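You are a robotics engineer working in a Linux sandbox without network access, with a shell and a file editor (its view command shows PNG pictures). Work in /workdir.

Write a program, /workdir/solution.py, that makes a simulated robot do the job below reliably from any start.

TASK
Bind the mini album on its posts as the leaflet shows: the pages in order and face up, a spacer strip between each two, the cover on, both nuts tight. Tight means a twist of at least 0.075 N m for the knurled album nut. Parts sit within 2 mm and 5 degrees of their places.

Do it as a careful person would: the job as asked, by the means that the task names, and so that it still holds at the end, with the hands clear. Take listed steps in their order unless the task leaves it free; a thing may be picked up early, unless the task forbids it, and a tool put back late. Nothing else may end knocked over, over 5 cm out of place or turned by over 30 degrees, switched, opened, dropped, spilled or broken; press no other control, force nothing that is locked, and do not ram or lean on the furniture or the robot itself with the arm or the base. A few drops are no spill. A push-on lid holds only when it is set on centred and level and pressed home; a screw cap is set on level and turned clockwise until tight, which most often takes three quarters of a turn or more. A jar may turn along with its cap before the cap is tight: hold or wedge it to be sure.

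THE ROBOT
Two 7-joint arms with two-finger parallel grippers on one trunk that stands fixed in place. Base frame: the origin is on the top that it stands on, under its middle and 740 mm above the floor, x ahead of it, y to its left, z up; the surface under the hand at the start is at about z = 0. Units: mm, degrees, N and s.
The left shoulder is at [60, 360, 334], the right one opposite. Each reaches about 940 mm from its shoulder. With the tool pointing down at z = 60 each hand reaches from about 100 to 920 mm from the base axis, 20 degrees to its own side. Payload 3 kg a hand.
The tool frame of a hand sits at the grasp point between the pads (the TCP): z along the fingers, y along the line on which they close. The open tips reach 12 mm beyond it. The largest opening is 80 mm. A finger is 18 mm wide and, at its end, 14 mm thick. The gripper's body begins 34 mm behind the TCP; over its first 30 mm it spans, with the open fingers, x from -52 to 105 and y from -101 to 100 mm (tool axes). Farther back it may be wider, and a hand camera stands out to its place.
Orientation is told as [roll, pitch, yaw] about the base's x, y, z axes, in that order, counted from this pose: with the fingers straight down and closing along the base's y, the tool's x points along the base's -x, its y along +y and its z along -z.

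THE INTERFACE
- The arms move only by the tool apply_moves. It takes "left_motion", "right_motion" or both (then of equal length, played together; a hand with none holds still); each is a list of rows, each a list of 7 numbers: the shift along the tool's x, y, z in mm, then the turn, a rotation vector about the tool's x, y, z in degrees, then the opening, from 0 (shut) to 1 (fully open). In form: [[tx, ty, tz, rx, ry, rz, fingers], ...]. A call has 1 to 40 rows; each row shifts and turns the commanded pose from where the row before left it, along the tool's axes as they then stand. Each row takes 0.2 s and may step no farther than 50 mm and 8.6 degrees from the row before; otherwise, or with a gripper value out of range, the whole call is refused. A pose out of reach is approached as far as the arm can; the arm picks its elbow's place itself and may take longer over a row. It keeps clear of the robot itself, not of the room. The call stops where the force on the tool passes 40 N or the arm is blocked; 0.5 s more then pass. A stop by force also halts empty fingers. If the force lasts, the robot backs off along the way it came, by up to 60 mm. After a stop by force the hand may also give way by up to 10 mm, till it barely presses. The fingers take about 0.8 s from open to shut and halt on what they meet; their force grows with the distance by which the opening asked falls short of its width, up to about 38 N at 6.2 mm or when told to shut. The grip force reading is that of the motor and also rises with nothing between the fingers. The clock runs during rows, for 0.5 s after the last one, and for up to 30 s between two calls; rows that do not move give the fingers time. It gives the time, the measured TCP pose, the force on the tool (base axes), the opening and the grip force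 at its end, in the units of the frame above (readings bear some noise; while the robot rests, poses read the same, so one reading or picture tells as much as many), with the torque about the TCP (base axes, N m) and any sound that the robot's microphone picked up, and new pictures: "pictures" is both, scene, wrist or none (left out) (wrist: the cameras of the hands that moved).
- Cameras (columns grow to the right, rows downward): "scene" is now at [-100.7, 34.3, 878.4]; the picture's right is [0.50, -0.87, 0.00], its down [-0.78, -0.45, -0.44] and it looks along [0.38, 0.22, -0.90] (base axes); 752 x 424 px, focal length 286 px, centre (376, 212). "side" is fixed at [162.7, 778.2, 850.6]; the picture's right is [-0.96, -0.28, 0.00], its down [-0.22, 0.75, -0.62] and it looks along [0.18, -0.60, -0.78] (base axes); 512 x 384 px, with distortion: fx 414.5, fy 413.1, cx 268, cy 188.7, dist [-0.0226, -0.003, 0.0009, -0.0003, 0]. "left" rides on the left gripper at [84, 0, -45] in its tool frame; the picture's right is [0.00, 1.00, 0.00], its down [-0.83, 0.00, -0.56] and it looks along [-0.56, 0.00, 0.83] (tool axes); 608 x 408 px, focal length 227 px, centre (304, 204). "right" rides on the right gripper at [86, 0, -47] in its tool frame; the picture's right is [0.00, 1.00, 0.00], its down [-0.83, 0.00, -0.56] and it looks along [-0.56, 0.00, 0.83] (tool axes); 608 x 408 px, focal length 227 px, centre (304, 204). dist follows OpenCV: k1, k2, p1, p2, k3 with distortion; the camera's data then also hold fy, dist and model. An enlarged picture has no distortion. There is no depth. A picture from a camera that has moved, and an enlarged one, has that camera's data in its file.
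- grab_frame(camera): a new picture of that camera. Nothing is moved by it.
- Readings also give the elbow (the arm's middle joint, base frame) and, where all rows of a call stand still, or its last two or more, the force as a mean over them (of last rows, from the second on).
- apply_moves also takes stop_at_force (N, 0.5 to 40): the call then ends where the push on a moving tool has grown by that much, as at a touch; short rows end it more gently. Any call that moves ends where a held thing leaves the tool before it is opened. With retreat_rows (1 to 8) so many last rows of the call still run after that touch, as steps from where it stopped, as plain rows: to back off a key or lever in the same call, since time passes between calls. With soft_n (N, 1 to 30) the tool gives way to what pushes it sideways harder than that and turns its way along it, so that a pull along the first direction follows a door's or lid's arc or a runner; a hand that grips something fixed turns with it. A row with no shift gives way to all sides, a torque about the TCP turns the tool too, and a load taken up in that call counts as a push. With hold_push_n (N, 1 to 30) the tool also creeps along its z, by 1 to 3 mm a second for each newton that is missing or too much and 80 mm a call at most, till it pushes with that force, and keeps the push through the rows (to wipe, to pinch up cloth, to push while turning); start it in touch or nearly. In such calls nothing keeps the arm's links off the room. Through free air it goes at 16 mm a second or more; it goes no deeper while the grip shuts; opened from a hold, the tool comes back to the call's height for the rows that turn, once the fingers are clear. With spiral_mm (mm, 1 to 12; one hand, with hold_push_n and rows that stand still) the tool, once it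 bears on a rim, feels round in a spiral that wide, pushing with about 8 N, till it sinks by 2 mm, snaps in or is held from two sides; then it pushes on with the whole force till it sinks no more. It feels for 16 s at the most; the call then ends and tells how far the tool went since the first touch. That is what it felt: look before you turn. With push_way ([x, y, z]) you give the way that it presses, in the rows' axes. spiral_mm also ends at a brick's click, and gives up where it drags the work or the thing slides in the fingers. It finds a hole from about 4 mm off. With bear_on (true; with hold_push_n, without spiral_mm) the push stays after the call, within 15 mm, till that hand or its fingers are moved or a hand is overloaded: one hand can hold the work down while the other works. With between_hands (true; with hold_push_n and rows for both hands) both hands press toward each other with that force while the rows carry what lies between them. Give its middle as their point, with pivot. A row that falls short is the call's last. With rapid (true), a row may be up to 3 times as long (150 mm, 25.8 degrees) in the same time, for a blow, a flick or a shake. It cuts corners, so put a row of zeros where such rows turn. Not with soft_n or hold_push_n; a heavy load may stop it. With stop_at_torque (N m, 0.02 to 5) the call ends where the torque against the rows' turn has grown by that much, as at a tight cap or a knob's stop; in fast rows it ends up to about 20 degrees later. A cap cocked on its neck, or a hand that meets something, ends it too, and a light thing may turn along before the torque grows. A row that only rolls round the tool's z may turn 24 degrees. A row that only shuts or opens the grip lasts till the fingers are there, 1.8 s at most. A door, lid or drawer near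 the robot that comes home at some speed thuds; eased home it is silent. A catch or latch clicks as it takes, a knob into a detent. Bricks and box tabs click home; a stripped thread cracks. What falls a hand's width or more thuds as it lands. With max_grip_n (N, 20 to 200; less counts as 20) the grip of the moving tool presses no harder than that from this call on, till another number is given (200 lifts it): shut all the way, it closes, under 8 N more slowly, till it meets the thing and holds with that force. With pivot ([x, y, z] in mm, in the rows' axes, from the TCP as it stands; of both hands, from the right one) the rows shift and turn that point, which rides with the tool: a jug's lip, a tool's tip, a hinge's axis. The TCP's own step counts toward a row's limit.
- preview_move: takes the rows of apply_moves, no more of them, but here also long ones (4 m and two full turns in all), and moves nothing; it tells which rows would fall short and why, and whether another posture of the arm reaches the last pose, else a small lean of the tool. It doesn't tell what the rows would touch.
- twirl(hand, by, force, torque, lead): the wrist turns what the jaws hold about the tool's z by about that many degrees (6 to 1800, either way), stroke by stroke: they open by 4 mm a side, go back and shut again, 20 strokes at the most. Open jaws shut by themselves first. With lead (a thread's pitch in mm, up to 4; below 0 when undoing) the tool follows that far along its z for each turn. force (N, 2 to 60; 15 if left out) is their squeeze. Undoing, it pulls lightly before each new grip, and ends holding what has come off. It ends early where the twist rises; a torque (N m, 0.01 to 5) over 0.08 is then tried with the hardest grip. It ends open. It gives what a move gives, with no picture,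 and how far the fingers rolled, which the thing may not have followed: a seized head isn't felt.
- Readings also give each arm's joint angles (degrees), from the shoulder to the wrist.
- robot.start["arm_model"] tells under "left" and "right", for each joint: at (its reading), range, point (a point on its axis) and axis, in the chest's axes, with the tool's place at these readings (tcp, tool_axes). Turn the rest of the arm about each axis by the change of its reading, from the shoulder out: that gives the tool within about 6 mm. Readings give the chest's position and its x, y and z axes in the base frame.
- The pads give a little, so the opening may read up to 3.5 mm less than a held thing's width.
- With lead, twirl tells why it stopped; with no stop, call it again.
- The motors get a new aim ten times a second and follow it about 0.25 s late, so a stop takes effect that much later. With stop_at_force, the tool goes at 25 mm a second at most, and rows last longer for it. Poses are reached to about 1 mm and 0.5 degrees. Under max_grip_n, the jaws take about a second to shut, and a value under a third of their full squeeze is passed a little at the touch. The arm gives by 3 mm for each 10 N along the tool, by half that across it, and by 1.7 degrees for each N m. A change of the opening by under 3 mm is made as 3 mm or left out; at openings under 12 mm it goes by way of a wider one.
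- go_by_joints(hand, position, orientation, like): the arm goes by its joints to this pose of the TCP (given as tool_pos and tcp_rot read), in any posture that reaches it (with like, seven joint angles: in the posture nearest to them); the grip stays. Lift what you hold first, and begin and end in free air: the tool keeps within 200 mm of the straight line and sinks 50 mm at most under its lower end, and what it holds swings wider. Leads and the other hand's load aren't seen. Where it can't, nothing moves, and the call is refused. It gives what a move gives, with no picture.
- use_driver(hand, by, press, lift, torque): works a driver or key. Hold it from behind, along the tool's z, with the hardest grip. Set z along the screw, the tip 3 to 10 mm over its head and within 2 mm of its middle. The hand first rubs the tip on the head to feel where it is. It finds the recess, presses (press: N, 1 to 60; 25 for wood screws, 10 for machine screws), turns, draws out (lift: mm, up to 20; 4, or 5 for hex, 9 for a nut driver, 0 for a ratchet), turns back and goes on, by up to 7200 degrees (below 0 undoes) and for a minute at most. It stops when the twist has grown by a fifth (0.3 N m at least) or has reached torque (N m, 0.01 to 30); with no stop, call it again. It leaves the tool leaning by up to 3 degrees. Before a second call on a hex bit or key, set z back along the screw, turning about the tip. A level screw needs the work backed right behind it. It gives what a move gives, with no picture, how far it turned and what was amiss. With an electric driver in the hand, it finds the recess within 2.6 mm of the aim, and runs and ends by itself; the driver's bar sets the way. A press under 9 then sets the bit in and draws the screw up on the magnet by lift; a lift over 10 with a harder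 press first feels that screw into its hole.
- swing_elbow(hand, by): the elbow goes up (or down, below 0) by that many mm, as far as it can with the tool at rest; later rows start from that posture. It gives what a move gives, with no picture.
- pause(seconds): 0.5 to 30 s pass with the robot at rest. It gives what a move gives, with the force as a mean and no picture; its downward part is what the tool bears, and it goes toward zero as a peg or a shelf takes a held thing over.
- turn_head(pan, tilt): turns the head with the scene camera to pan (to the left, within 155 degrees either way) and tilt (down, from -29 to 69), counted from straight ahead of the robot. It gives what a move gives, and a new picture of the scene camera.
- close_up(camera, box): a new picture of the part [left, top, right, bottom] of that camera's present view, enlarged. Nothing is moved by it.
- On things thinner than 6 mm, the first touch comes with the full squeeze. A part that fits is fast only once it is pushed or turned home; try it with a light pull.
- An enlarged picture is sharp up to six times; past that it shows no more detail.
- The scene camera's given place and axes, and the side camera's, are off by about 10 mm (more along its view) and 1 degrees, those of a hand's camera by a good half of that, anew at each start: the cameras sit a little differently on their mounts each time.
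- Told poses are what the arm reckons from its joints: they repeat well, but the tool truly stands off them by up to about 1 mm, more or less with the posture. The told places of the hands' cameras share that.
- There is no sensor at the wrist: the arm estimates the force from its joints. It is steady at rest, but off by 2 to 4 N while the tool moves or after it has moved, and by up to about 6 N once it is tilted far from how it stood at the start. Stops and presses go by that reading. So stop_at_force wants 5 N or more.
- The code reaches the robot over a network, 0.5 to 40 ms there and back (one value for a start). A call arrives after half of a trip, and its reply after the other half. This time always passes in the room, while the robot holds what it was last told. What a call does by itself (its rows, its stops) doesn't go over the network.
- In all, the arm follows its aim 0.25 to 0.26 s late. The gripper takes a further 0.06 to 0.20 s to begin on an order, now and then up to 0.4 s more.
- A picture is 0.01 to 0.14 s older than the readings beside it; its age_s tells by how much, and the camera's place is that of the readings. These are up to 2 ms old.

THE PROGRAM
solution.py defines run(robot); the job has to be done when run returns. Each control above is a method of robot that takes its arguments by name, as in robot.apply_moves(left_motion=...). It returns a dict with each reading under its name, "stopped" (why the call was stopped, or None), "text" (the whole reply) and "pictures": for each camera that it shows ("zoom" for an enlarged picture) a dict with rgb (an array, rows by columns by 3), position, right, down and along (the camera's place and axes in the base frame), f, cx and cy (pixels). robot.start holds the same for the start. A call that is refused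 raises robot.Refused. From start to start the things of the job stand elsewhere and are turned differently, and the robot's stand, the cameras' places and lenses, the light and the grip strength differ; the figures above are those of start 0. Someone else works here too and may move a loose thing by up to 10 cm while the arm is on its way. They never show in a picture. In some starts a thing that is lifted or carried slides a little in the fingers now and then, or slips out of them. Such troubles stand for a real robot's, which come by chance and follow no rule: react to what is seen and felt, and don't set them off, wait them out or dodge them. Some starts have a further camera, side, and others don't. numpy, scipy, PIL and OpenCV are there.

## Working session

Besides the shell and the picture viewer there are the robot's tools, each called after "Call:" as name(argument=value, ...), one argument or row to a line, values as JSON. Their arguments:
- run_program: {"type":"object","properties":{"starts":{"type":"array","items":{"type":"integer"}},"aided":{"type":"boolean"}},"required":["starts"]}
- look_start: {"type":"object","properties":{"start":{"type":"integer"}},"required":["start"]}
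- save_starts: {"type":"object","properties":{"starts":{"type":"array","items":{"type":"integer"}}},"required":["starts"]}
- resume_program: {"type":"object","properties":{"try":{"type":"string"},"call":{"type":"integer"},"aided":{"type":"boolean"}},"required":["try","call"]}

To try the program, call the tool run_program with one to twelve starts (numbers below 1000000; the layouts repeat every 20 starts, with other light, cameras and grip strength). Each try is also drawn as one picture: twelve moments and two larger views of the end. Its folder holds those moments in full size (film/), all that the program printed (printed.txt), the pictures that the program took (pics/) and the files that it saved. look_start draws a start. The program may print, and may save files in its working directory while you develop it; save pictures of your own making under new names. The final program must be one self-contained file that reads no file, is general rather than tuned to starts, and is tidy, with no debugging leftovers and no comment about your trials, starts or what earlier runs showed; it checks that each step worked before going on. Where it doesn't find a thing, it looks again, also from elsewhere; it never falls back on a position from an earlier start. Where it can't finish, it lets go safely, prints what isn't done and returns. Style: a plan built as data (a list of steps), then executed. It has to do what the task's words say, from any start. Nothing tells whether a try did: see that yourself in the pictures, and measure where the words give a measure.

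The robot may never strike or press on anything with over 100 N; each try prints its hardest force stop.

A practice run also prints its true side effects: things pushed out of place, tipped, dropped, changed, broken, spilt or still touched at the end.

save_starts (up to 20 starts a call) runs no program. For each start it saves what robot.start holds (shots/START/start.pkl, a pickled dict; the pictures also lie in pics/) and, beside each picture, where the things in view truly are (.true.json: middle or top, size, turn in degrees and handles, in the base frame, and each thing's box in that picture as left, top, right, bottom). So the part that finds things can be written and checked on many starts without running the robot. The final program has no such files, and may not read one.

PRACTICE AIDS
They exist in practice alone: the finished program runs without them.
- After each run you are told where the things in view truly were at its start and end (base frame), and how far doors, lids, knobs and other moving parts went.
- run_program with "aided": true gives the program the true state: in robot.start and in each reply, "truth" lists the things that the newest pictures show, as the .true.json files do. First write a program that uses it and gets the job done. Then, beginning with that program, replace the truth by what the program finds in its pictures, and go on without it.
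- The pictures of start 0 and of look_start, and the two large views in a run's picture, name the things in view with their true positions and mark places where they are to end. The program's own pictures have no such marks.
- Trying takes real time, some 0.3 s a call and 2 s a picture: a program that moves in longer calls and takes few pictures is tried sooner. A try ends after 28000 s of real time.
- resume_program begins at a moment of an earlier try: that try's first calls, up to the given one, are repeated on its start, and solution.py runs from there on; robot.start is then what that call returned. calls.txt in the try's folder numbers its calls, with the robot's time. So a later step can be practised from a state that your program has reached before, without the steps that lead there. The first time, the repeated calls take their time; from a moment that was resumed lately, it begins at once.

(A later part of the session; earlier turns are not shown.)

```bash
cd /workdir && ls && wc -l src/* && cat build.sh && cat src/p1_vision.py
```

```text
build.sh
dev
pics
runs
shots
solution.py
src
start0
   40 src/dbg.py
  496 src/p1_vision.py
  184 src/p2_arm.py
  700 src/p3_job.py
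 1420 total
#!/bin/bash
cd /workdir
if [ "$1" = final ]; then cat src/p1_vision.py src/p2_arm.py src/p3_job.py | grep -v '#D$' > solution.py
else cat src/p1_vision.py src/p2_arm.py src/p3_job.py src/dbg.py > solution.py; fi
python3 -c "import solution" && wc -l solution.py
"""Bind the mini album: pages in the leaflet's order, spacers between, cover on, nuts tight.

The right hand threads every part; the left hand brings over what lies beyond the right
one's reach. Everything is located with the hand cameras, by fitting the parts' edges.
Poses are 4 x 4 matrices in the base frame; units are mm, degrees and N.
"""
from collections import namedtuple
from itertools import product

import cv2
import numpy as np
from scipy.ndimage import gaussian_filter1d
from scipy.optimize import least_squares
from scipy.spatial.transform import Rotation

# ----------------------------------------------------------------------------- the kit

# A flat part's frame lies in the middle of its top face, x toward its holes, y along it.
Plate = namedtuple("Plate", "half_width thickness hole_x")
PAGE = Plate(27.0, 3.0, 18.5)
COVER = Plate(27.0, 4.0, 18.5)
SPACER = Plate(8.5, 4.0, 0.0)
HALF_LENGTH = 62.5
HOLE_Y, HOLE_RADIUS = 40.0, 2.9
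POST_HEIGHT, POST_RADIUS = 43.0, 2.5
TRINKET_HEIGHT = 4.0
NUT_HEIGHT, NUT_RADIUS, NUT_FACE_RADIUS, NUT_BORE_RADIUS = 12.0, 9.5, 8.5, 2.75
THREAD_PITCH = 0.8

# Hue and range of colour strength, both against the grey of the craft board.
Kind = namedtuple("Kind", "plate hue strength")
KINDS = {
    "blue": Kind(PAGE, 198, (0.12, 1.2)),
    "pink": Kind(PAGE, 349, (0.22, 1.2)),
    "green": Kind(PAGE, 100, (0.15, 1.2)),
    "yellow": Kind(PAGE, 55, (0.40, 1.6)),
    "purple": Kind(PAGE, 272, (0.12, 1.2)),
    "cover": Kind(COVER, 35, (0.0, 0.30)),
    "spacer": Kind(SPACER, 35, (0.30, 1.2)),
    "nut": Kind(None, 42, (0.45, 2.5)),
}
PAGE_COLOURS = [name for name, kind in KINDS.items() if kind.plate is PAGE]

# ---------------------------------------------------------------------------- geometry

POINTING_DOWN = np.diag([-1.0, 1.0, -1.0, 1.0])


def frame(xyz=(0, 0, 0), rpy=(0, 0, 0)):
    pose = np.eye(4)
    pose[:3, :3] = Rotation.from_euler("xyz", rpy, degrees=True).as_matrix()
    pose[:3, 3] = xyz
    return pose


def tool_frame(xyz, rpy):
    return frame(xyz, rpy) @ POINTING_DOWN


def nudged(pose, step):
    """The pose after a shift and a rotation vector in its own axes."""
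    change = frame(step[:3])
    change[:3, :3] = Rotation.from_rotvec(step[3:], degrees=True).as_matrix()
    return pose @ change


def step_between(start, end):
    change = np.linalg.inv(start) @ end
    return np.r_[change[:3, 3], Rotation.from_matrix(change[:3, :3]).as_rotvec(degrees=True)]


def near(first, second, mm, degrees=180):
    step = step_between(first, second)
    return np.linalg.norm(step[:3]) <= mm and np.linalg.norm(step[3:]) <= degrees


def raised(pose, by):
    return frame((0, 0, by)) @ pose


def placed(pose, points):
    return np.asarray(points, float) @ pose[:3, :3].T + pose[:3, 3]


def within(pose, points):
    return (np.asarray(points, float) - pose[:3, 3]) @ pose[:3, :3]


def wrapped(angle):
    return (angle + 180) % 360 - 180


def heading(pose):
    return np.degrees(np.arctan2(-pose[0, 1], pose[1, 1]))


def tilt(pose):
    return np.degrees(np.arccos(min(1.0, abs(pose[2, 2]))))


def levelled(pose):
    return frame(pose[:3, 3], (0, 0, heading(pose)))


def grid(xs, ys, z=0.0):
    return np.stack(np.broadcast_arrays(np.asarray(xs, float)[:, None], np.asarray(ys, float), z), -1)


def corners(xs, ys, zs):
    return np.array(list(product(xs, ys, zs)), float)


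# ---------------------------------------------------------------------------- outlines
# An outline maps the camera's place, in the part's frame, to a list of edges.
# An edge is an array of points, each with its tangent.

def line(start, end, count):
    start, end = np.array(start, float), np.array(end, float)
    along = (end - start) / np.linalg.norm(end - start)
    return np.c_[np.linspace(start, end, count), np.tile(along, (count, 1))]


def circle(centre, radius, count):
    angle = np.linspace(0, 2 * np.pi, count, endpoint=False)
    cos, sin, zero = np.cos(angle), np.sin(angle), np.zeros(count)
    return np.c_[np.add(centre, radius * np.c_[cos, sin, zero]), -sin, cos, zero]


def flanks(eye, centre, radius, low, high, count):
    """The two lines that bound an upright cylinder as seen from the eye."""
    toward = eye[:2] - centre
    distance = max(np.linalg.norm(toward), 1.01 * radius)
    bearing, spread = np.arctan2(toward[1], toward[0]), np.arccos(radius / distance)
    feet = [centre + radius * np.array([np.cos(a), np.sin(a)]) for a in (bearing - spread, bearing + spread)]
    return [line([*foot, low], [*foot, high], count) for foot in feet]


def plate_outline(plate, holes=True):
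    w, l = plate.half_width, HALF_LENGTH
    edges = [line((s * w, 4 - l, 0), (s * w, l - 4, 0), 40) for s in (-1, 1)]
    edges += [line((3 - w, s * l, 0), (w - 3, s * l, 0), 16) for s in (-1, 1)]
    if holes:
        edges += [circle((plate.hole_x, s * HOLE_Y, 0), HOLE_RADIUS, 16) for s in (-1, 1)]
    return lambda eye: edges


def posts_outline(stack_height):
    """The posts above the stack. The album's frame lies between their feet, on the back."""
    def outline(eye):
        return [edge for s in (-1, 1) for edge in flanks(
            eye, np.array([0, s * HOLE_Y]), POST_RADIUS, stack_height + 1, POST_HEIGHT - 2, 16)]
    return outline


def nut_outline(eye):
    """A nut's frame lies in the middle of its top face."""
    body = circle((0, 0, -1), NUT_RADIUS, 48)
    facing = body[:, :2] @ eye[:2] > NUT_RADIUS ** 2
    body[facing, 2] = -9
    return [circle((0, 0, 0), NUT_BORE_RADIUS, 24), circle((0, 0, 0), NUT_FACE_RADIUS, 36), body]


# ---------------------------------------------------------------------------- pictures

class View:
    """A hand camera's picture, with the pose and the opening of the hand that took it."""

    def __init__(self, picture, arm):
        self.rgb = picture["rgb"].astype(np.float32)
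        self.focal = picture["f"]
        self.centre = np.array([picture["cx"], picture["cy"]]) - 0.5
        self.told = frame(picture["position"])
        self.told[:3, :3] = Rotation.from_matrix(
            np.stack([picture["right"], picture["down"], picture["along"]], 1)).as_matrix()
        self.tool, self.width, self.mount = arm.pose, arm.width, arm.mount

    @property
    def camera(self):
        return self.told @ self.mount

    def project(self, points, mount=None):
        local = within(self.camera if mount is None else self.told @ mount, points)
        return self.centre + self.focal * local[..., :2] / np.maximum(local[..., 2:], 1e-3)

    def colours(self, points):
        return self.sample(self.project(points))

    def sample(self, pixels):
        pixels = np.clip(pixels, -1e4, 1e4).astype(np.float32)
        flat = pixels.reshape(pixels.shape[0], -1, 2)
        colours = cv2.remap(self.rgb, flat, None, cv2.INTER_LINEAR, borderMode=cv2.BORDER_REPLICATE)
        return colours.reshape(*pixels.shape[:-1], 3)

    def shows(self, points):
        """Which points lie inside the picture and not behind a finger."""
        pixels = self.project(points)
        inside = np.all((pixels > 3) & (pixels < np.array(self.rgb.shape[1::-1]) - 4), -1)
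        eye, local = within(self.tool, self.camera[:3, 3]), within(self.tool, points)
        for x in (10.0, 0.0, -10.0):
            share = (eye[0] - x) / np.maximum(eye[0] - local[..., :1], 1e-3)
            crossing = eye + share * (local - eye)
            out, depth = np.abs(crossing[..., 1]) - self.width / 2, crossing[..., 2]
            finger = (out > -2.5) & (out < 17 + 0.6 * np.maximum(0, 6 - depth)) & (depth < 14)
            inside &= ~((share[..., 0] < 1) & (finger | (depth < -25)))
        return inside

    def find_edge(self, edge, reach, as_line=False):
        """Looks up to reach mm to both sides of an edge's points for where it truly lies.

        Gives the pixels found, the normals, the contrasts and the reach in pixels.
        """
        points = edge[:, :3]
        pixels = self.project(points)
        along = self.project(points + 0.05 * edge[:, 3:]) - pixels
        along /= np.linalg.norm(along, axis=1, keepdims=True) + 1e-9
        normal = along[:, ::-1] * (-1, 1)
        span = np.maximum(reach * self.focal / np.linalg.norm(points - self.camera[:3, 3], axis=1), 2.5)
        step = max(0.05, 0.4 / np.median(span))
        steps = np.arange(-int(1 / step) - 5, int(1 / step) + 6) * step
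        across = pixels[:, None] + (span[:, None] * steps)[..., None] * normal[:, None]
        aside = (3 * step * span[:, None] * along)[:, None]
        profile = sum(self.sample(across + k * aside) for k in (-1, 0, 1)) / 3
        slope = 5 * np.linalg.norm(gaussian_filter1d(profile, 1.8, axis=1, order=1), axis=2)
        before, here, after, steps = slope[:, 4:-6], slope[:, 5:-5], slope[:, 6:-4], steps[5:-5]
        favour = np.exp(-0.7 * steps ** 2)
        if as_line:
            favour = np.exp(-((steps - strongest_line(points, here, steps)[:, None]) / (3 * step)) ** 2)
        peaks = here * (here >= before) * (here > after)
        best = np.arange(len(points)), np.argmax(peaks * favour, 1)
        curve = np.minimum(before[best] - 2 * here[best] + after[best], -1e-6)
        offset = steps[best[1]] + step * np.clip(0.5 * (before[best] - after[best]) / curve, -0.5, 0.5)
        return pixels + (offset * span)[:, None] * normal, normal, peaks[best], span

    def misses(self, points, found, normal):
        """How far points fall from their edges, in pixels, and how that grows as they move."""
        local = within(self.camera, points)
        slant = local[:, :2] / local[:, 2:]
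        growth = self.focal / local[:, 2:] * np.c_[normal, -(normal * slant).sum(1)]
        return ((self.project(points) - found) * normal).sum(1), growth @ self.camera[:3, :3].T


def strongest_line(points, contrast, steps):
    """For each point of a straight edge, the offset of the line that most points vote for."""
    share = np.linalg.norm(points - points[0], axis=1) / np.linalg.norm(points[-1] - points[0])
    first, last = (index.reshape(-1, 1) for index in np.indices((len(steps), len(steps))))
    index = np.rint(first + share * (last - first)).astype(int)
    votes = np.sqrt(np.minimum(contrast, 120))[np.arange(len(points)), index].mean(1)
    votes *= 1 - 0.08 * (steps[first] ** 2 + steps[last] ** 2 + (steps[first] - steps[last]) ** 2)[:, 0]
    return steps[index[votes.argmax()]]


Fit = namedtuple("Fit", "pose support")
EDGE_CONTRAST = 12.0


def visible_edges(view, outline, pose):
    """For each edge of an outline at a pose, its visible points in the base frame."""
    edges = outline(within(pose, view.camera[:3, 3]))
    whole = np.vstack(edges)
    whole = np.c_[placed(pose, whole[:, :3]), whole[:, 3:] @ pose[:3, :3].T]
    cuts = np.cumsum([len(edge) for edge in edges])[:-1]
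    return [edge[seen] for edge, seen in zip(np.split(whole, cuts), np.split(view.shows(whole[:, :3]), cuts))]


def support(views, outline, pose):
    """The share of an outline's edges that the pictures bear out."""
    hits = {}
    for view in views:
        edges = visible_edges(view, outline, pose)
        for number, edge in enumerate(edges):
            if len(edge) >= 5:
                found, normal, contrast, span = view.find_edge(edge, 1.5)
                miss = np.abs(view.misses(edge[:, :3], found, normal)[0])
                hits.setdefault(number, []).extend((miss < np.maximum(0.8, 0.22 * span)) & (contrast > EDGE_CONTRAST))
    return sum(np.mean(hit) for hit in hits.values()) / max(len(hits), 0.8 * len(edges))


def fit(views, outline, pose, slack, reaches):
    """Moves a pose, by about slack at most, till its outline lies on the pictures' edges."""
    stiffness, moved = 1 / np.square(np.array(slack, float)), np.zeros(6)
    for reach in reaches:
        targets = []
        for view in views:
            matches = []
            for edge in visible_edges(view, outline, pose):
                if len(edge) >= 5:
                    straight = np.allclose(edge[0, 3:], edge[1, 3:])
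                    if straight or np.ptp(edge[:, :3], axis=0).max() > 2.5 * reach:
                        matches.append((edge[:, :3], *view.find_edge(edge, reach, straight and reach > 1.4)))
            if matches:
                points, found, normal, contrast, span = (np.concatenate(column) for column in zip(*matches))
                targets.append((view, within(pose, points), found, normal, span, ramp(contrast, 0.6 * EDGE_CONTRAST, 2 * EDGE_CONTRAST)))
        for tolerance in (0.6, 0.3, 0.2, 0.12):
            matrix, pull = np.diag(stiffness), stiffness * moved
            for view, local, found, normal, span, trust in targets:
                miss, growth = view.misses(placed(pose, local), found, normal)
                growth = growth @ pose[:3, :3]
                jacobian = np.c_[growth, np.radians(np.cross(local, growth))]
                weight = 0.25 * trust / ((tolerance * span) ** 2 + miss ** 2)
                matrix, pull = matrix + (jacobian.T * weight) @ jacobian, pull + jacobian.T @ (weight * miss)
            step = -np.linalg.solve(matrix, pull)
            pose, moved = nudged(pose, step), moved + step
    return Fit(pose, support(views, outline, pose))


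def best_fit(views, outline, poses, slack, reaches, enough=0.85):
    best = None
    for pose in poses:
        result = fit(views, outline, pose, slack, reaches)
        if best is None or result.support > best.support:
            best = result
        if best.support >= enough:
            break
    return best


# --------------------------------------------------------------------- finding the parts

Sighting = namedtuple("Sighting", "name pose support")
CELL = 2.0
MAP_X, MAP_Y = np.arange(60, 640, CELL), np.arange(-420, 780, CELL)


def tones(rgb, grey):
    """Brightness, hue and colour strength against a neutral grey."""
    red, green, blue = np.moveaxis(np.log((rgb + 4) / (grey + 4)), -1, 0)
    a, b = red - (green + blue) / 2, 0.866 * (green - blue)
    return rgb.max(-1) / grey.max(), np.degrees(np.arctan2(b, a)), np.hypot(a, b)


def ramp(value, low, high):
    return np.clip((value - low) / (high - low), 0, 1)


def stands_out(brightness, hue, strength):
    """How unlike the craft board a colour is."""
    return np.maximum(ramp(brightness, 1.35, 1.8), ramp(strength * np.minimum(brightness, 1.2), 0.16, 0.28))


def likeness(name, brightness, hue, strength):
    kind = KINDS[name]
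    low, high = kind.strength
    off = np.abs(wrapped(hue - kind.hue))
    if name == "cover":
        return ramp(brightness, 1.3, 1.7) * ramp(strength, high + 0.1, high) * ramp(off * strength, 12, 7)
    like = ramp(strength * brightness, 0.14, 0.24) * ramp(strength, low - 0.06, low + 0.04) * ramp(off, 36, 18)
    glare = ramp(brightness, 2.2, 2.6) * ramp(strength, 0.4, 0.3)
    return np.maximum(like, glare) if name == "nut" else like


def cell_mask(shape_test, radius):
    steps = np.arange(-(radius // CELL), radius // CELL + 1) * CELL
    mask = shape_test(*np.meshgrid(steps, steps, indexing="ij")).astype(np.float32)
    return mask / mask.sum()


def plate_template(plate, yaw):
    cos, sin = np.cos(np.radians(yaw)), np.sin(np.radians(yaw))

    def beyond(x, y):
        return np.maximum(np.abs(cos * x + sin * y) - plate.half_width, np.abs(cos * y - sin * x) - HALF_LENGTH)
    return (cell_mask(lambda x, y: beyond(x, y) < -1, 82)
            - cell_mask(lambda x, y: np.abs(beyond(x, y) - 6) < 4, 82))


def nut_template():
    return (cell_mask(lambda x, y: np.hypot(x, y) < NUT_RADIUS, 20)
            - 2 * cell_mask(lambda x, y: np.abs(np.hypot(x, y) - 17) < 2.5, 20))


class TopView:
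    """A picture redrawn as seen from straight above, on the plane at a given height."""

    def __init__(self, view, height, board=None, around=None, radius=150):
        self.view, self.height = view, height
        self.xs, self.ys = MAP_X, MAP_Y
        if around is not None:
            self.xs, self.ys = (c + np.arange(-radius, radius, CELL) for c in around[:2])
        points = grid(self.xs, self.ys, height)
        self.seen = view.shows(points)
        self.rgb = sum(view.colours(points + (dx, dy, 0)) for dx in (-0.5, 0.5) for dy in (-0.5, 0.5)) / 4
        self.grey = board_grey(view, board)
        self.tones = tones(self.rgb, self.grey)

    def candidates(self, name, count):
        """The places that look most like that kind of part, best first."""
        plate = KINDS[name].plate
        evidence = np.where(self.seen, (stands_out(*self.tones) + likeness(name, *self.tones)) / 2, 0.3).astype(np.float32)
        yaws = np.arange(-90, 90, 5) if plate else [0]
        scores = np.array([cv2.filter2D(evidence, -1, plate_template(plate, yaw) if plate else nut_template())
                           for yaw in yaws])
        score, poses = scores.max(0) * self.seen, []
        while len(poses) < count and score.max() > 0.2:
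            i, j = np.unravel_index(score.argmax(), score.shape)
            poses.append(frame((self.xs[i], self.ys[j], self.height), (0, 0, yaws[scores[:, i, j].argmax()])))
            local = np.abs(within(poses[-1], grid(self.xs, self.ys, self.height)))
            score[(local[..., 0] < (plate.half_width + 6 if plate else 14)) & (local[..., 1] < (45 if plate else 14))] = 0
        return poses

    def sightings(self, name, count=6):
        found = []
        for pose in self.candidates(name, count):
            sighting = examine(self.view, self.grey, name, pose)
            if sighting and not any(near(sighting.pose, other.pose, 8) for other in found):
                found.append(sighting)
        return found


def board_grey(view, board):
    """The colour of the craft board: the largest dark thing in the work area."""
    points = board.points if board else grid(MAP_X[::4], MAP_Y[::4])
    colours = view.colours(points)[view.shows(points)]
    if len(colours) < 20:
        colours = view.rgb[::8, ::8].reshape(-1, 3)
    colours = colours[np.argsort(colours.sum(1))]
    low, high = (0.2, 0.5) if board else (0.1, 0.25)
    return np.median(colours[int(low * len(colours)):int(high * len(colours))], 0) + 1e-3


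def spot_contrast(view, pose, centres, inner, outer):
    """How much round spots on a part, such as its holes, differ from their surroundings."""
    contrasts = []
    for centre in centres:
        spot, around = (placed(pose, circle(centre, r, 16)[:, :3]) for r in (inner, outer))
        if view.shows(spot).all():
            spot, around = (np.median(view.colours(points), 0) for points in (spot, around))
            contrasts.append(np.linalg.norm(spot - around) / (np.linalg.norm(around) + 1))
    return np.mean(contrasts) if contrasts else 0.0


def hole_contrast(view, plate, pose):
    return spot_contrast(view, pose, [(plate.hole_x, s * HOLE_Y, 0) for s in (-1, 1)], 1.2, 5.0)


def has_colour(view, grey, name, pose):
    """Whether the face of a plate at this pose, beside any trinket, has that part's colour."""
    plate = KINDS[name].plate
    points = placed(pose, grid(np.linspace(-0.8, 0.8, 12) * plate.half_width, np.r_[-58:-22:2, 24:60:2]))
    colours = view.colours(points)[view.shows(points)]
    if len(colours) < 100 or stands_out(*tones(colours, grey)).mean() < 0.7:
        return False
    if np.mean(colours.max(1) < 250) > 0.15:
        colours = colours[colours.max(1) < 250]
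    shades = tones(colours, grey)
    votes = {rival: likeness(rival, *shades).mean() for rival in PAGE_COLOURS + ["cover", name]}
    if plate is SPACER:
        return votes[name] > 0.55 and np.median(shades[1]) < (KINDS[name].hue + KINDS["yellow"].hue) / 2 + 2
    return votes[name] == max(votes.values()) and votes[name] > (0.3 if name == "cover" else 0.55)


LOOSE = (12, 12, 10, 8, 8, 10)


def examine(view, grey, name, pose):
    """Fits that kind of part at a likely place. Gives a sighting if it is truly there."""
    plate = KINDS[name].plate
    if plate is None:
        starts = [along_ray(view, pose, rise) for rise in (3, 9, -3)]
        result = best_fit([view], nut_outline, starts, (5, 5, 5, 1, 1, 1), (3, 2, 1, 0.6), 0.7)
        real = result.support > 0.5 and spot_contrast(view, result.pose, [(0, 0, 0)], 1.0, 6.0) > 0.2
        return Sighting(name, *result) if real else None
    starts = [along_ray(view, pose, rise) for rise in (0, 10, -8)]
    rough = best_fit([view], plate_outline(plate, holes=False), starts, LOOSE, (7, 4, 2), 0.8)
    pose = max((rough.pose, rough.pose @ frame(rpy=(0, 0, 180))), key=lambda p: hole_contrast(view, plate, p))
    result = fit([view], plate_outline(plate), pose, LOOSE, (1.5, 1, 0.6))
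    real = result.support > 0.6 and has_colour(view, grey, name, result.pose)
    if plate is SPACER:
        real = real and hole_contrast(view, plate, result.pose) > 0.2
    return Sighting(name, *result) if real else None


def along_ray(view, pose, rise):
    """The pose moved up by that much, along the camera's line of sight."""
    ray = pose[:3, 3] - view.camera[:3, 3]
    return frame(ray * rise / ray[2]) @ pose


class Board:
    """The craft board's extent, from a picture that shows most of it."""

    def __init__(self, view, height=0.0):
        top = TopView(view, height)
        dark = ((top.tones[0] < 1.5) & (top.tones[2] < 0.17) & top.seen).astype(np.uint8)
        count, labels, stats, _ = cv2.connectedComponentsWithStats(cv2.morphologyEx(dark, cv2.MORPH_OPEN, np.ones((4, 4))))
        self.found = count > 1 and stats[1:, cv2.CC_STAT_AREA].max() * CELL ** 2 > 60000
        if self.found:
            mat = labels == 1 + stats[1:, cv2.CC_STAT_AREA].argmax()
            rows, columns = np.flatnonzero(mat.sum(1) > 80), np.flatnonzero(mat.sum(0) > 15)
            self.low = np.array([top.xs[rows[0]], top.ys[columns[0]]])
            self.high = np.array([top.xs[rows[-1]], top.ys[columns[-1]]])
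            self.middle = (self.low + self.high) / 2
            self.height = height

    @property
    def points(self):
        return grid(*(np.arange(low + 8, high - 8, 6) for low, high in zip(self.low, self.high)), self.height)
```

```bash
cd /workdir && cat src/p2_arm.py src/dbg.py
```

```text
def leaflet_order(view, board):
    """The pages' colours in the order of the leaflet's steps, or None if it can't be read.

    Each step draws its new page in full colour, and the pages that are already on paler.
    """
    slope, across = np.arange(340, 20, -1.5), board.middle[1] + np.arange(450, -450, -1.5)
    points = grid(slope, across)
    points[..., 2] = points[..., 0] * np.cos(np.radians(30))
    points[..., 0] = board.high[0] + 20 + points[..., 0] * np.sin(np.radians(30))
    rgb, seen = cv2.GaussianBlur(view.colours(points), (0, 0), 1), view.shows(points)
    brightness, _, strength = tones(rgb, board_grey(view, board))
    paper = seen & (brightness > 1.4) & (strength < 0.25)
    if paper.mean() < 0.05:
        return None
    brightness, hue, strength = tones(rgb, np.median(rgb[paper], 0))
    paper = (seen & (brightness > 0.7) & (strength < 0.12)).astype(np.float32)
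    above = np.roll(cv2.blur(paper, (50, 8)), 17, 0)
    beside = np.minimum(*(np.roll(cv2.blur(paper, (8, 24)), shift, 1) for shift in (-27, 27)))
    printed = ramp(above, 0.2, 0.4) * ramp(beside, 0.1, 0.25)
    places = {}
    for name in PAGE_COLOURS:
        ink = seen * np.minimum(strength, 1.2) * ramp(np.abs(wrapped(hue - KINDS[name].hue)), 24, 12)
        score = cv2.blur(ink.astype(np.float32), (30, 9)) * printed
        row, column = np.unravel_index(score.argmax(), score.shape)
        best = score[row, column]
        score[max(0, row - 25):row + 25, max(0, column - 35):column + 35] = 0
        debug(f"  leaflet {name} {row} {column} {best:.2f} {score.max():.2f}")  #D
        if best < 0.12 or score.max() > 0.85 * best:
            return None
        places[name] = row, column
    top = min(row for row, _ in places.values())
    cells = {name: (round((row - top) / 58), column) for name, (row, column) in places.items()}
    if np.ptp([column for _, column in cells.values()]) > 280 or max(row for row, _ in cells.values()) > 2:
        return None
    return sorted(cells, key=cells.get)


def solve_mount(views, poses):
    """How a hand camera truly sits, from its fits of one page in several views.

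    Gives the correction of the camera's told place, and the worst remaining miss in mm.
    """
    marks = corners((-PAGE.half_width, PAGE.half_width), (-HALF_LENGTH + 10, HALF_LENGTH - 10), (0,))
    poses = [turned_toward(pose, poses[0]) for pose in poses]
    seen = [view.project(placed(pose, marks)) for view, pose in zip(views, poses)]
    scales = [np.linalg.norm(pose[:3, 3] - view.camera[:3, 3]) / view.focal for view, pose in zip(views, poses)]

    def misses(x):
        mount, points = nudged(np.eye(4), x[:6]), placed(nudged(poses[0], x[6:]), marks)
        return np.array([(view.project(points, mount) - pixels) * scale
                         for view, pixels, scale in zip(views, seen, scales)])

    def residuals(x):
        return np.r_[misses(x).ravel() / 0.2, x[:6] / (5, 5, 5, 0.8, 0.8, 0.8)]
    x = least_squares(residuals, np.zeros(12)).x
    debug(f"  mount {x[:6].round(2)} page {show(nudged(poses[0], x[6:]))} miss {np.abs(misses(x)).max((1, 2)).round(2)}")  #D
    return nudged(np.eye(4), x[:6]), np.abs(misses(x)).max()


def turned_toward(pose, other):
    """The pose or its half turn, whichever points the way the other does."""
    return pose if pose[:3, 1] @ other[:3, 1] >= 0 else pose @ frame(rpy=(0, 0, 180))


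# -------------------------------------------------------------------------------- arms

class Mishap(Exception):
    """An attempt went wrong and may be made again."""


class Unfinished(Exception):
    """A step can't be completed."""


TIP = 12.0
FULL_OPENING = 80.0
HAND = np.vstack([corners((-35, 35), (-101, 101), (-34, -64)), corners((-52, 105), (-50, 50), (-34, -64))])


class Arm:
    def __init__(self, robot, side):
        self.robot, self.side = robot, side
        self.outward = 1 if side == "left" else -1
        self.mount = np.eye(4)
        self.opening = FULL_OPENING
        self.parked = False
        self.load = None
        self.note(robot.start)
        self.first_view = View(robot.start["pictures"][side], self)

    def note(self, reply):
        self.pose = tool_frame(reply[self.side + "_tool_pos"], reply[self.side + "_tcp_rot"])
        self.width = reply[self.side + "_gripper_width"]
        self.reply = reply
        return reply["stopped"]

    def rows(self, way, pace, turn=8.0):
        rows, start = [], self.pose
        for end in way:
            shift, spin = end[:3, 3] - start[:3, 3], step_between(start, end)[3:]
            count = int(max(1, np.ceil(np.linalg.norm(shift) / pace), np.ceil(np.linalg.norm(spin) / turn)))
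            for i in range(count):
                axes = nudged(start, np.r_[0, 0, 0, spin * i / count])[:3, :3]
                rows.append([float(v) for v in (*(shift @ axes / count), *(spin / count), self.opening / FULL_OPENING)])
            start = end
        return rows

    def preview(self, way):
        """Whether the arm can go this way, and if not, whether it can stand at its end at all."""
        try:
            text = self.robot.preview_move(**{self.side + "_motion": self.rows(way, 2000, 180)})["text"]
        except self.robot.Refused:
            return False, True
        debug_preview(self, way, text)  #D
        return "every row is in reach" in text, True

    def follow(self, way, pace=40, **options):
        """Moves along the poses. Gives the reason if the move was stopped."""
        rows = self.rows(way, pace)
        self.parked = False
        for first in range(0, len(rows), 40):
            stopped = self.note(self.robot.apply_moves(**{self.side + "_motion": rows[first:first + 40]}, **options))
            if stopped:
                debug(f"    stopped {self.side} {show(self.pose)} w {self.width}: {stopped[:110]}")  #D
                return stopped
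        return None

    def rise(self, by, pace=15, **options):
        return self.follow([raised(self.pose, by)], pace, **options)

    def lower(self, by, force):
        """Goes straight down till it has gone that far or touches. Gives the way left."""
        end = self.pose[2, 3] - by
        self.rise(-by, 3, stop_at_force=force)
        return self.pose[2, 3] - end

    def settle(self, goal, mm=0.35, degrees=0.35):
        """Creeps to a pose against the joints' friction."""
        for _ in range(6):
            step = step_between(self.pose, goal)
            if near(self.pose, goal, mm, degrees):
                break
            self.follow([nudged(self.pose, step * (0.7 if near(self.pose, goal, 1.5, 1.5) else 1))], 15)

    def jaws(self, opening):
        self.opening = opening
        self.follow([self.pose])

    def look(self, points=None, margin=6, most=5):
        """A new picture, enlarged to the points and a margin in mm around them, if given."""
        if points is None:
            reply = self.robot.grab_frame(camera=self.side)
        else:
            first = self.first_view
            points = (points[:, None] + corners(*[(-margin, margin)] * 3)).reshape(-1, 3)
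            pixels = first.project(placed(first.tool, within(self.pose, points)), self.mount)
            size = np.array(first.rgb.shape[1::-1], float)
            low, high = np.clip(pixels.min(0), 0, size), np.clip(pixels.max(0), 0, size)
            box = size * max(((high - low) / size).max(), 1 / most)
            low = np.clip((low + high - box) / 2, 0, size - box)
            reply = self.robot.close_up(camera=self.side, box=[float(v) for v in (*low, *(low + box))])
        debug_picture(self, reply)  #D
        return View(next(iter(reply["pictures"].values())), self)


def sweep(stations, turn):
    """Poses along straight legs between stations, turning evenly about the vertical."""
    start, end = stations[0], stations[-1]
    lean = step_between(start, frame(rpy=(0, 0, -turn)) @ end)[3:]
    places = np.array([station[:3, 3] for station in stations])
    marks = np.r_[0, np.cumsum(np.linalg.norm(np.diff(places, axis=0), axis=1) + 1)]
    marks /= marks[-1]
    way = []
    for share in np.union1d(marks[1:], np.linspace(0, 1, int(abs(turn) // 60) + 2)[1:]):
        pose = frame(rpy=(0, 0, turn * share)) @ nudged(start, np.r_[0, 0, 0, lean * share])
        pose[:3, 3] = [np.interp(share, marks, axis) for axis in places.T]
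        way.append(pose)
    return way


def at_least(pose, height):
    return raised(pose, max(0, height - pose[2, 3]))


import sys, pickle, time, builtins
np.set_printoptions(precision=2, suppress=True, linewidth=200)
_D = dict(log=None, truth=[], n=0, views=0, t0=time.time(), pv=None)
def debug_start(robot):
    _D['log'] = open('log.txt', 'w', buffering=1); _D['pv'] = open('pv.txt', 'w', buffering=1)
    _D['truth'] = robot.start.get('truth') or []
def debug(s):
    if _D['log']: _D['log'].write(s + '\n')
    elif _D.get('echo'): builtins.print(s)
def print(*a):
    s = ' '.join(map(str, a)); debug(s + f"   [{time.time() - _D['t0']:.0f}s]")
    if _D['pv']: _D['pv'].write(s + '\n')
    if not s.startswith('Step'): builtins.print(s)
def show(T): return f"[{T[0,3]:.1f} {T[1,3]:.1f} {T[2,3]:.1f}] h{heading(T):.1f} t{tilt(T):.1f}"
def debug_preview(arm, way, text):
    if _D['pv']: _D['pv'].write(f"{arm.side} {len(way)} {show(way[-1])} {text}\n")
def debug_picture(arm, reply):
    if reply.get('truth') is not None: _D['truth'] = reply['truth']
    p = dict(next(iter(reply['pictures'].values())))
    p['rgb'] = cv2.imencode('.webp', np.ascontiguousarray(p['rgb']), [cv2.IMWRITE_WEBP_QUALITY, 100])[1]
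    p.update(pose=arm.pose, width=arm.width, mount=arm.mount, side=arm.side, truth=reply.get('truth'), n=_D['views'])
    with open('views.pkl', 'ab') as f: pickle.dump(p, f)
    debug(f"    view {_D['views']} {arm.side} {show(arm.pose)} f{p['f']:.0f}"); _D['views'] += 1
def truth_of(name, pose):
    c = [t for t in _D['truth'] if name in t['name'] and 'centre' in t]
    if not c: return ''
    t = min(c, key=lambda t: np.linalg.norm(np.array(t['centre']) - pose[:3, 3]))
    return f"  TRUE {t['centre']} y{t['yaw']} t{t['tilt']} z{t.get('foot_top_z')}"
def debug_draw(tag, views, items):
    ims = []
    for view in views:
        im = np.clip(view.rgb, 0, 255).astype(np.uint8)[..., ::-1].copy()
        for outline, pose in items:
            l = np.vstack(visible_edges(view, outline, pose))[:, :3]
            for u in view.project(l): cv2.circle(im, tuple(np.round(u * 16).astype(int)), 10, (0, 255, 0), -1, cv2.LINE_AA, 4)
        ims.append(cv2.resize(im[::-1, ::-1].copy(), (608, 408)))
    if ims: cv2.imwrite(f"d{_D['n']:03d}_{tag}.jpg", np.hstack(ims), [cv2.IMWRITE_JPEG_QUALITY, 88]); debug(f"    drawn d{_D['n']:03d}")
    _D['n'] += 1
```

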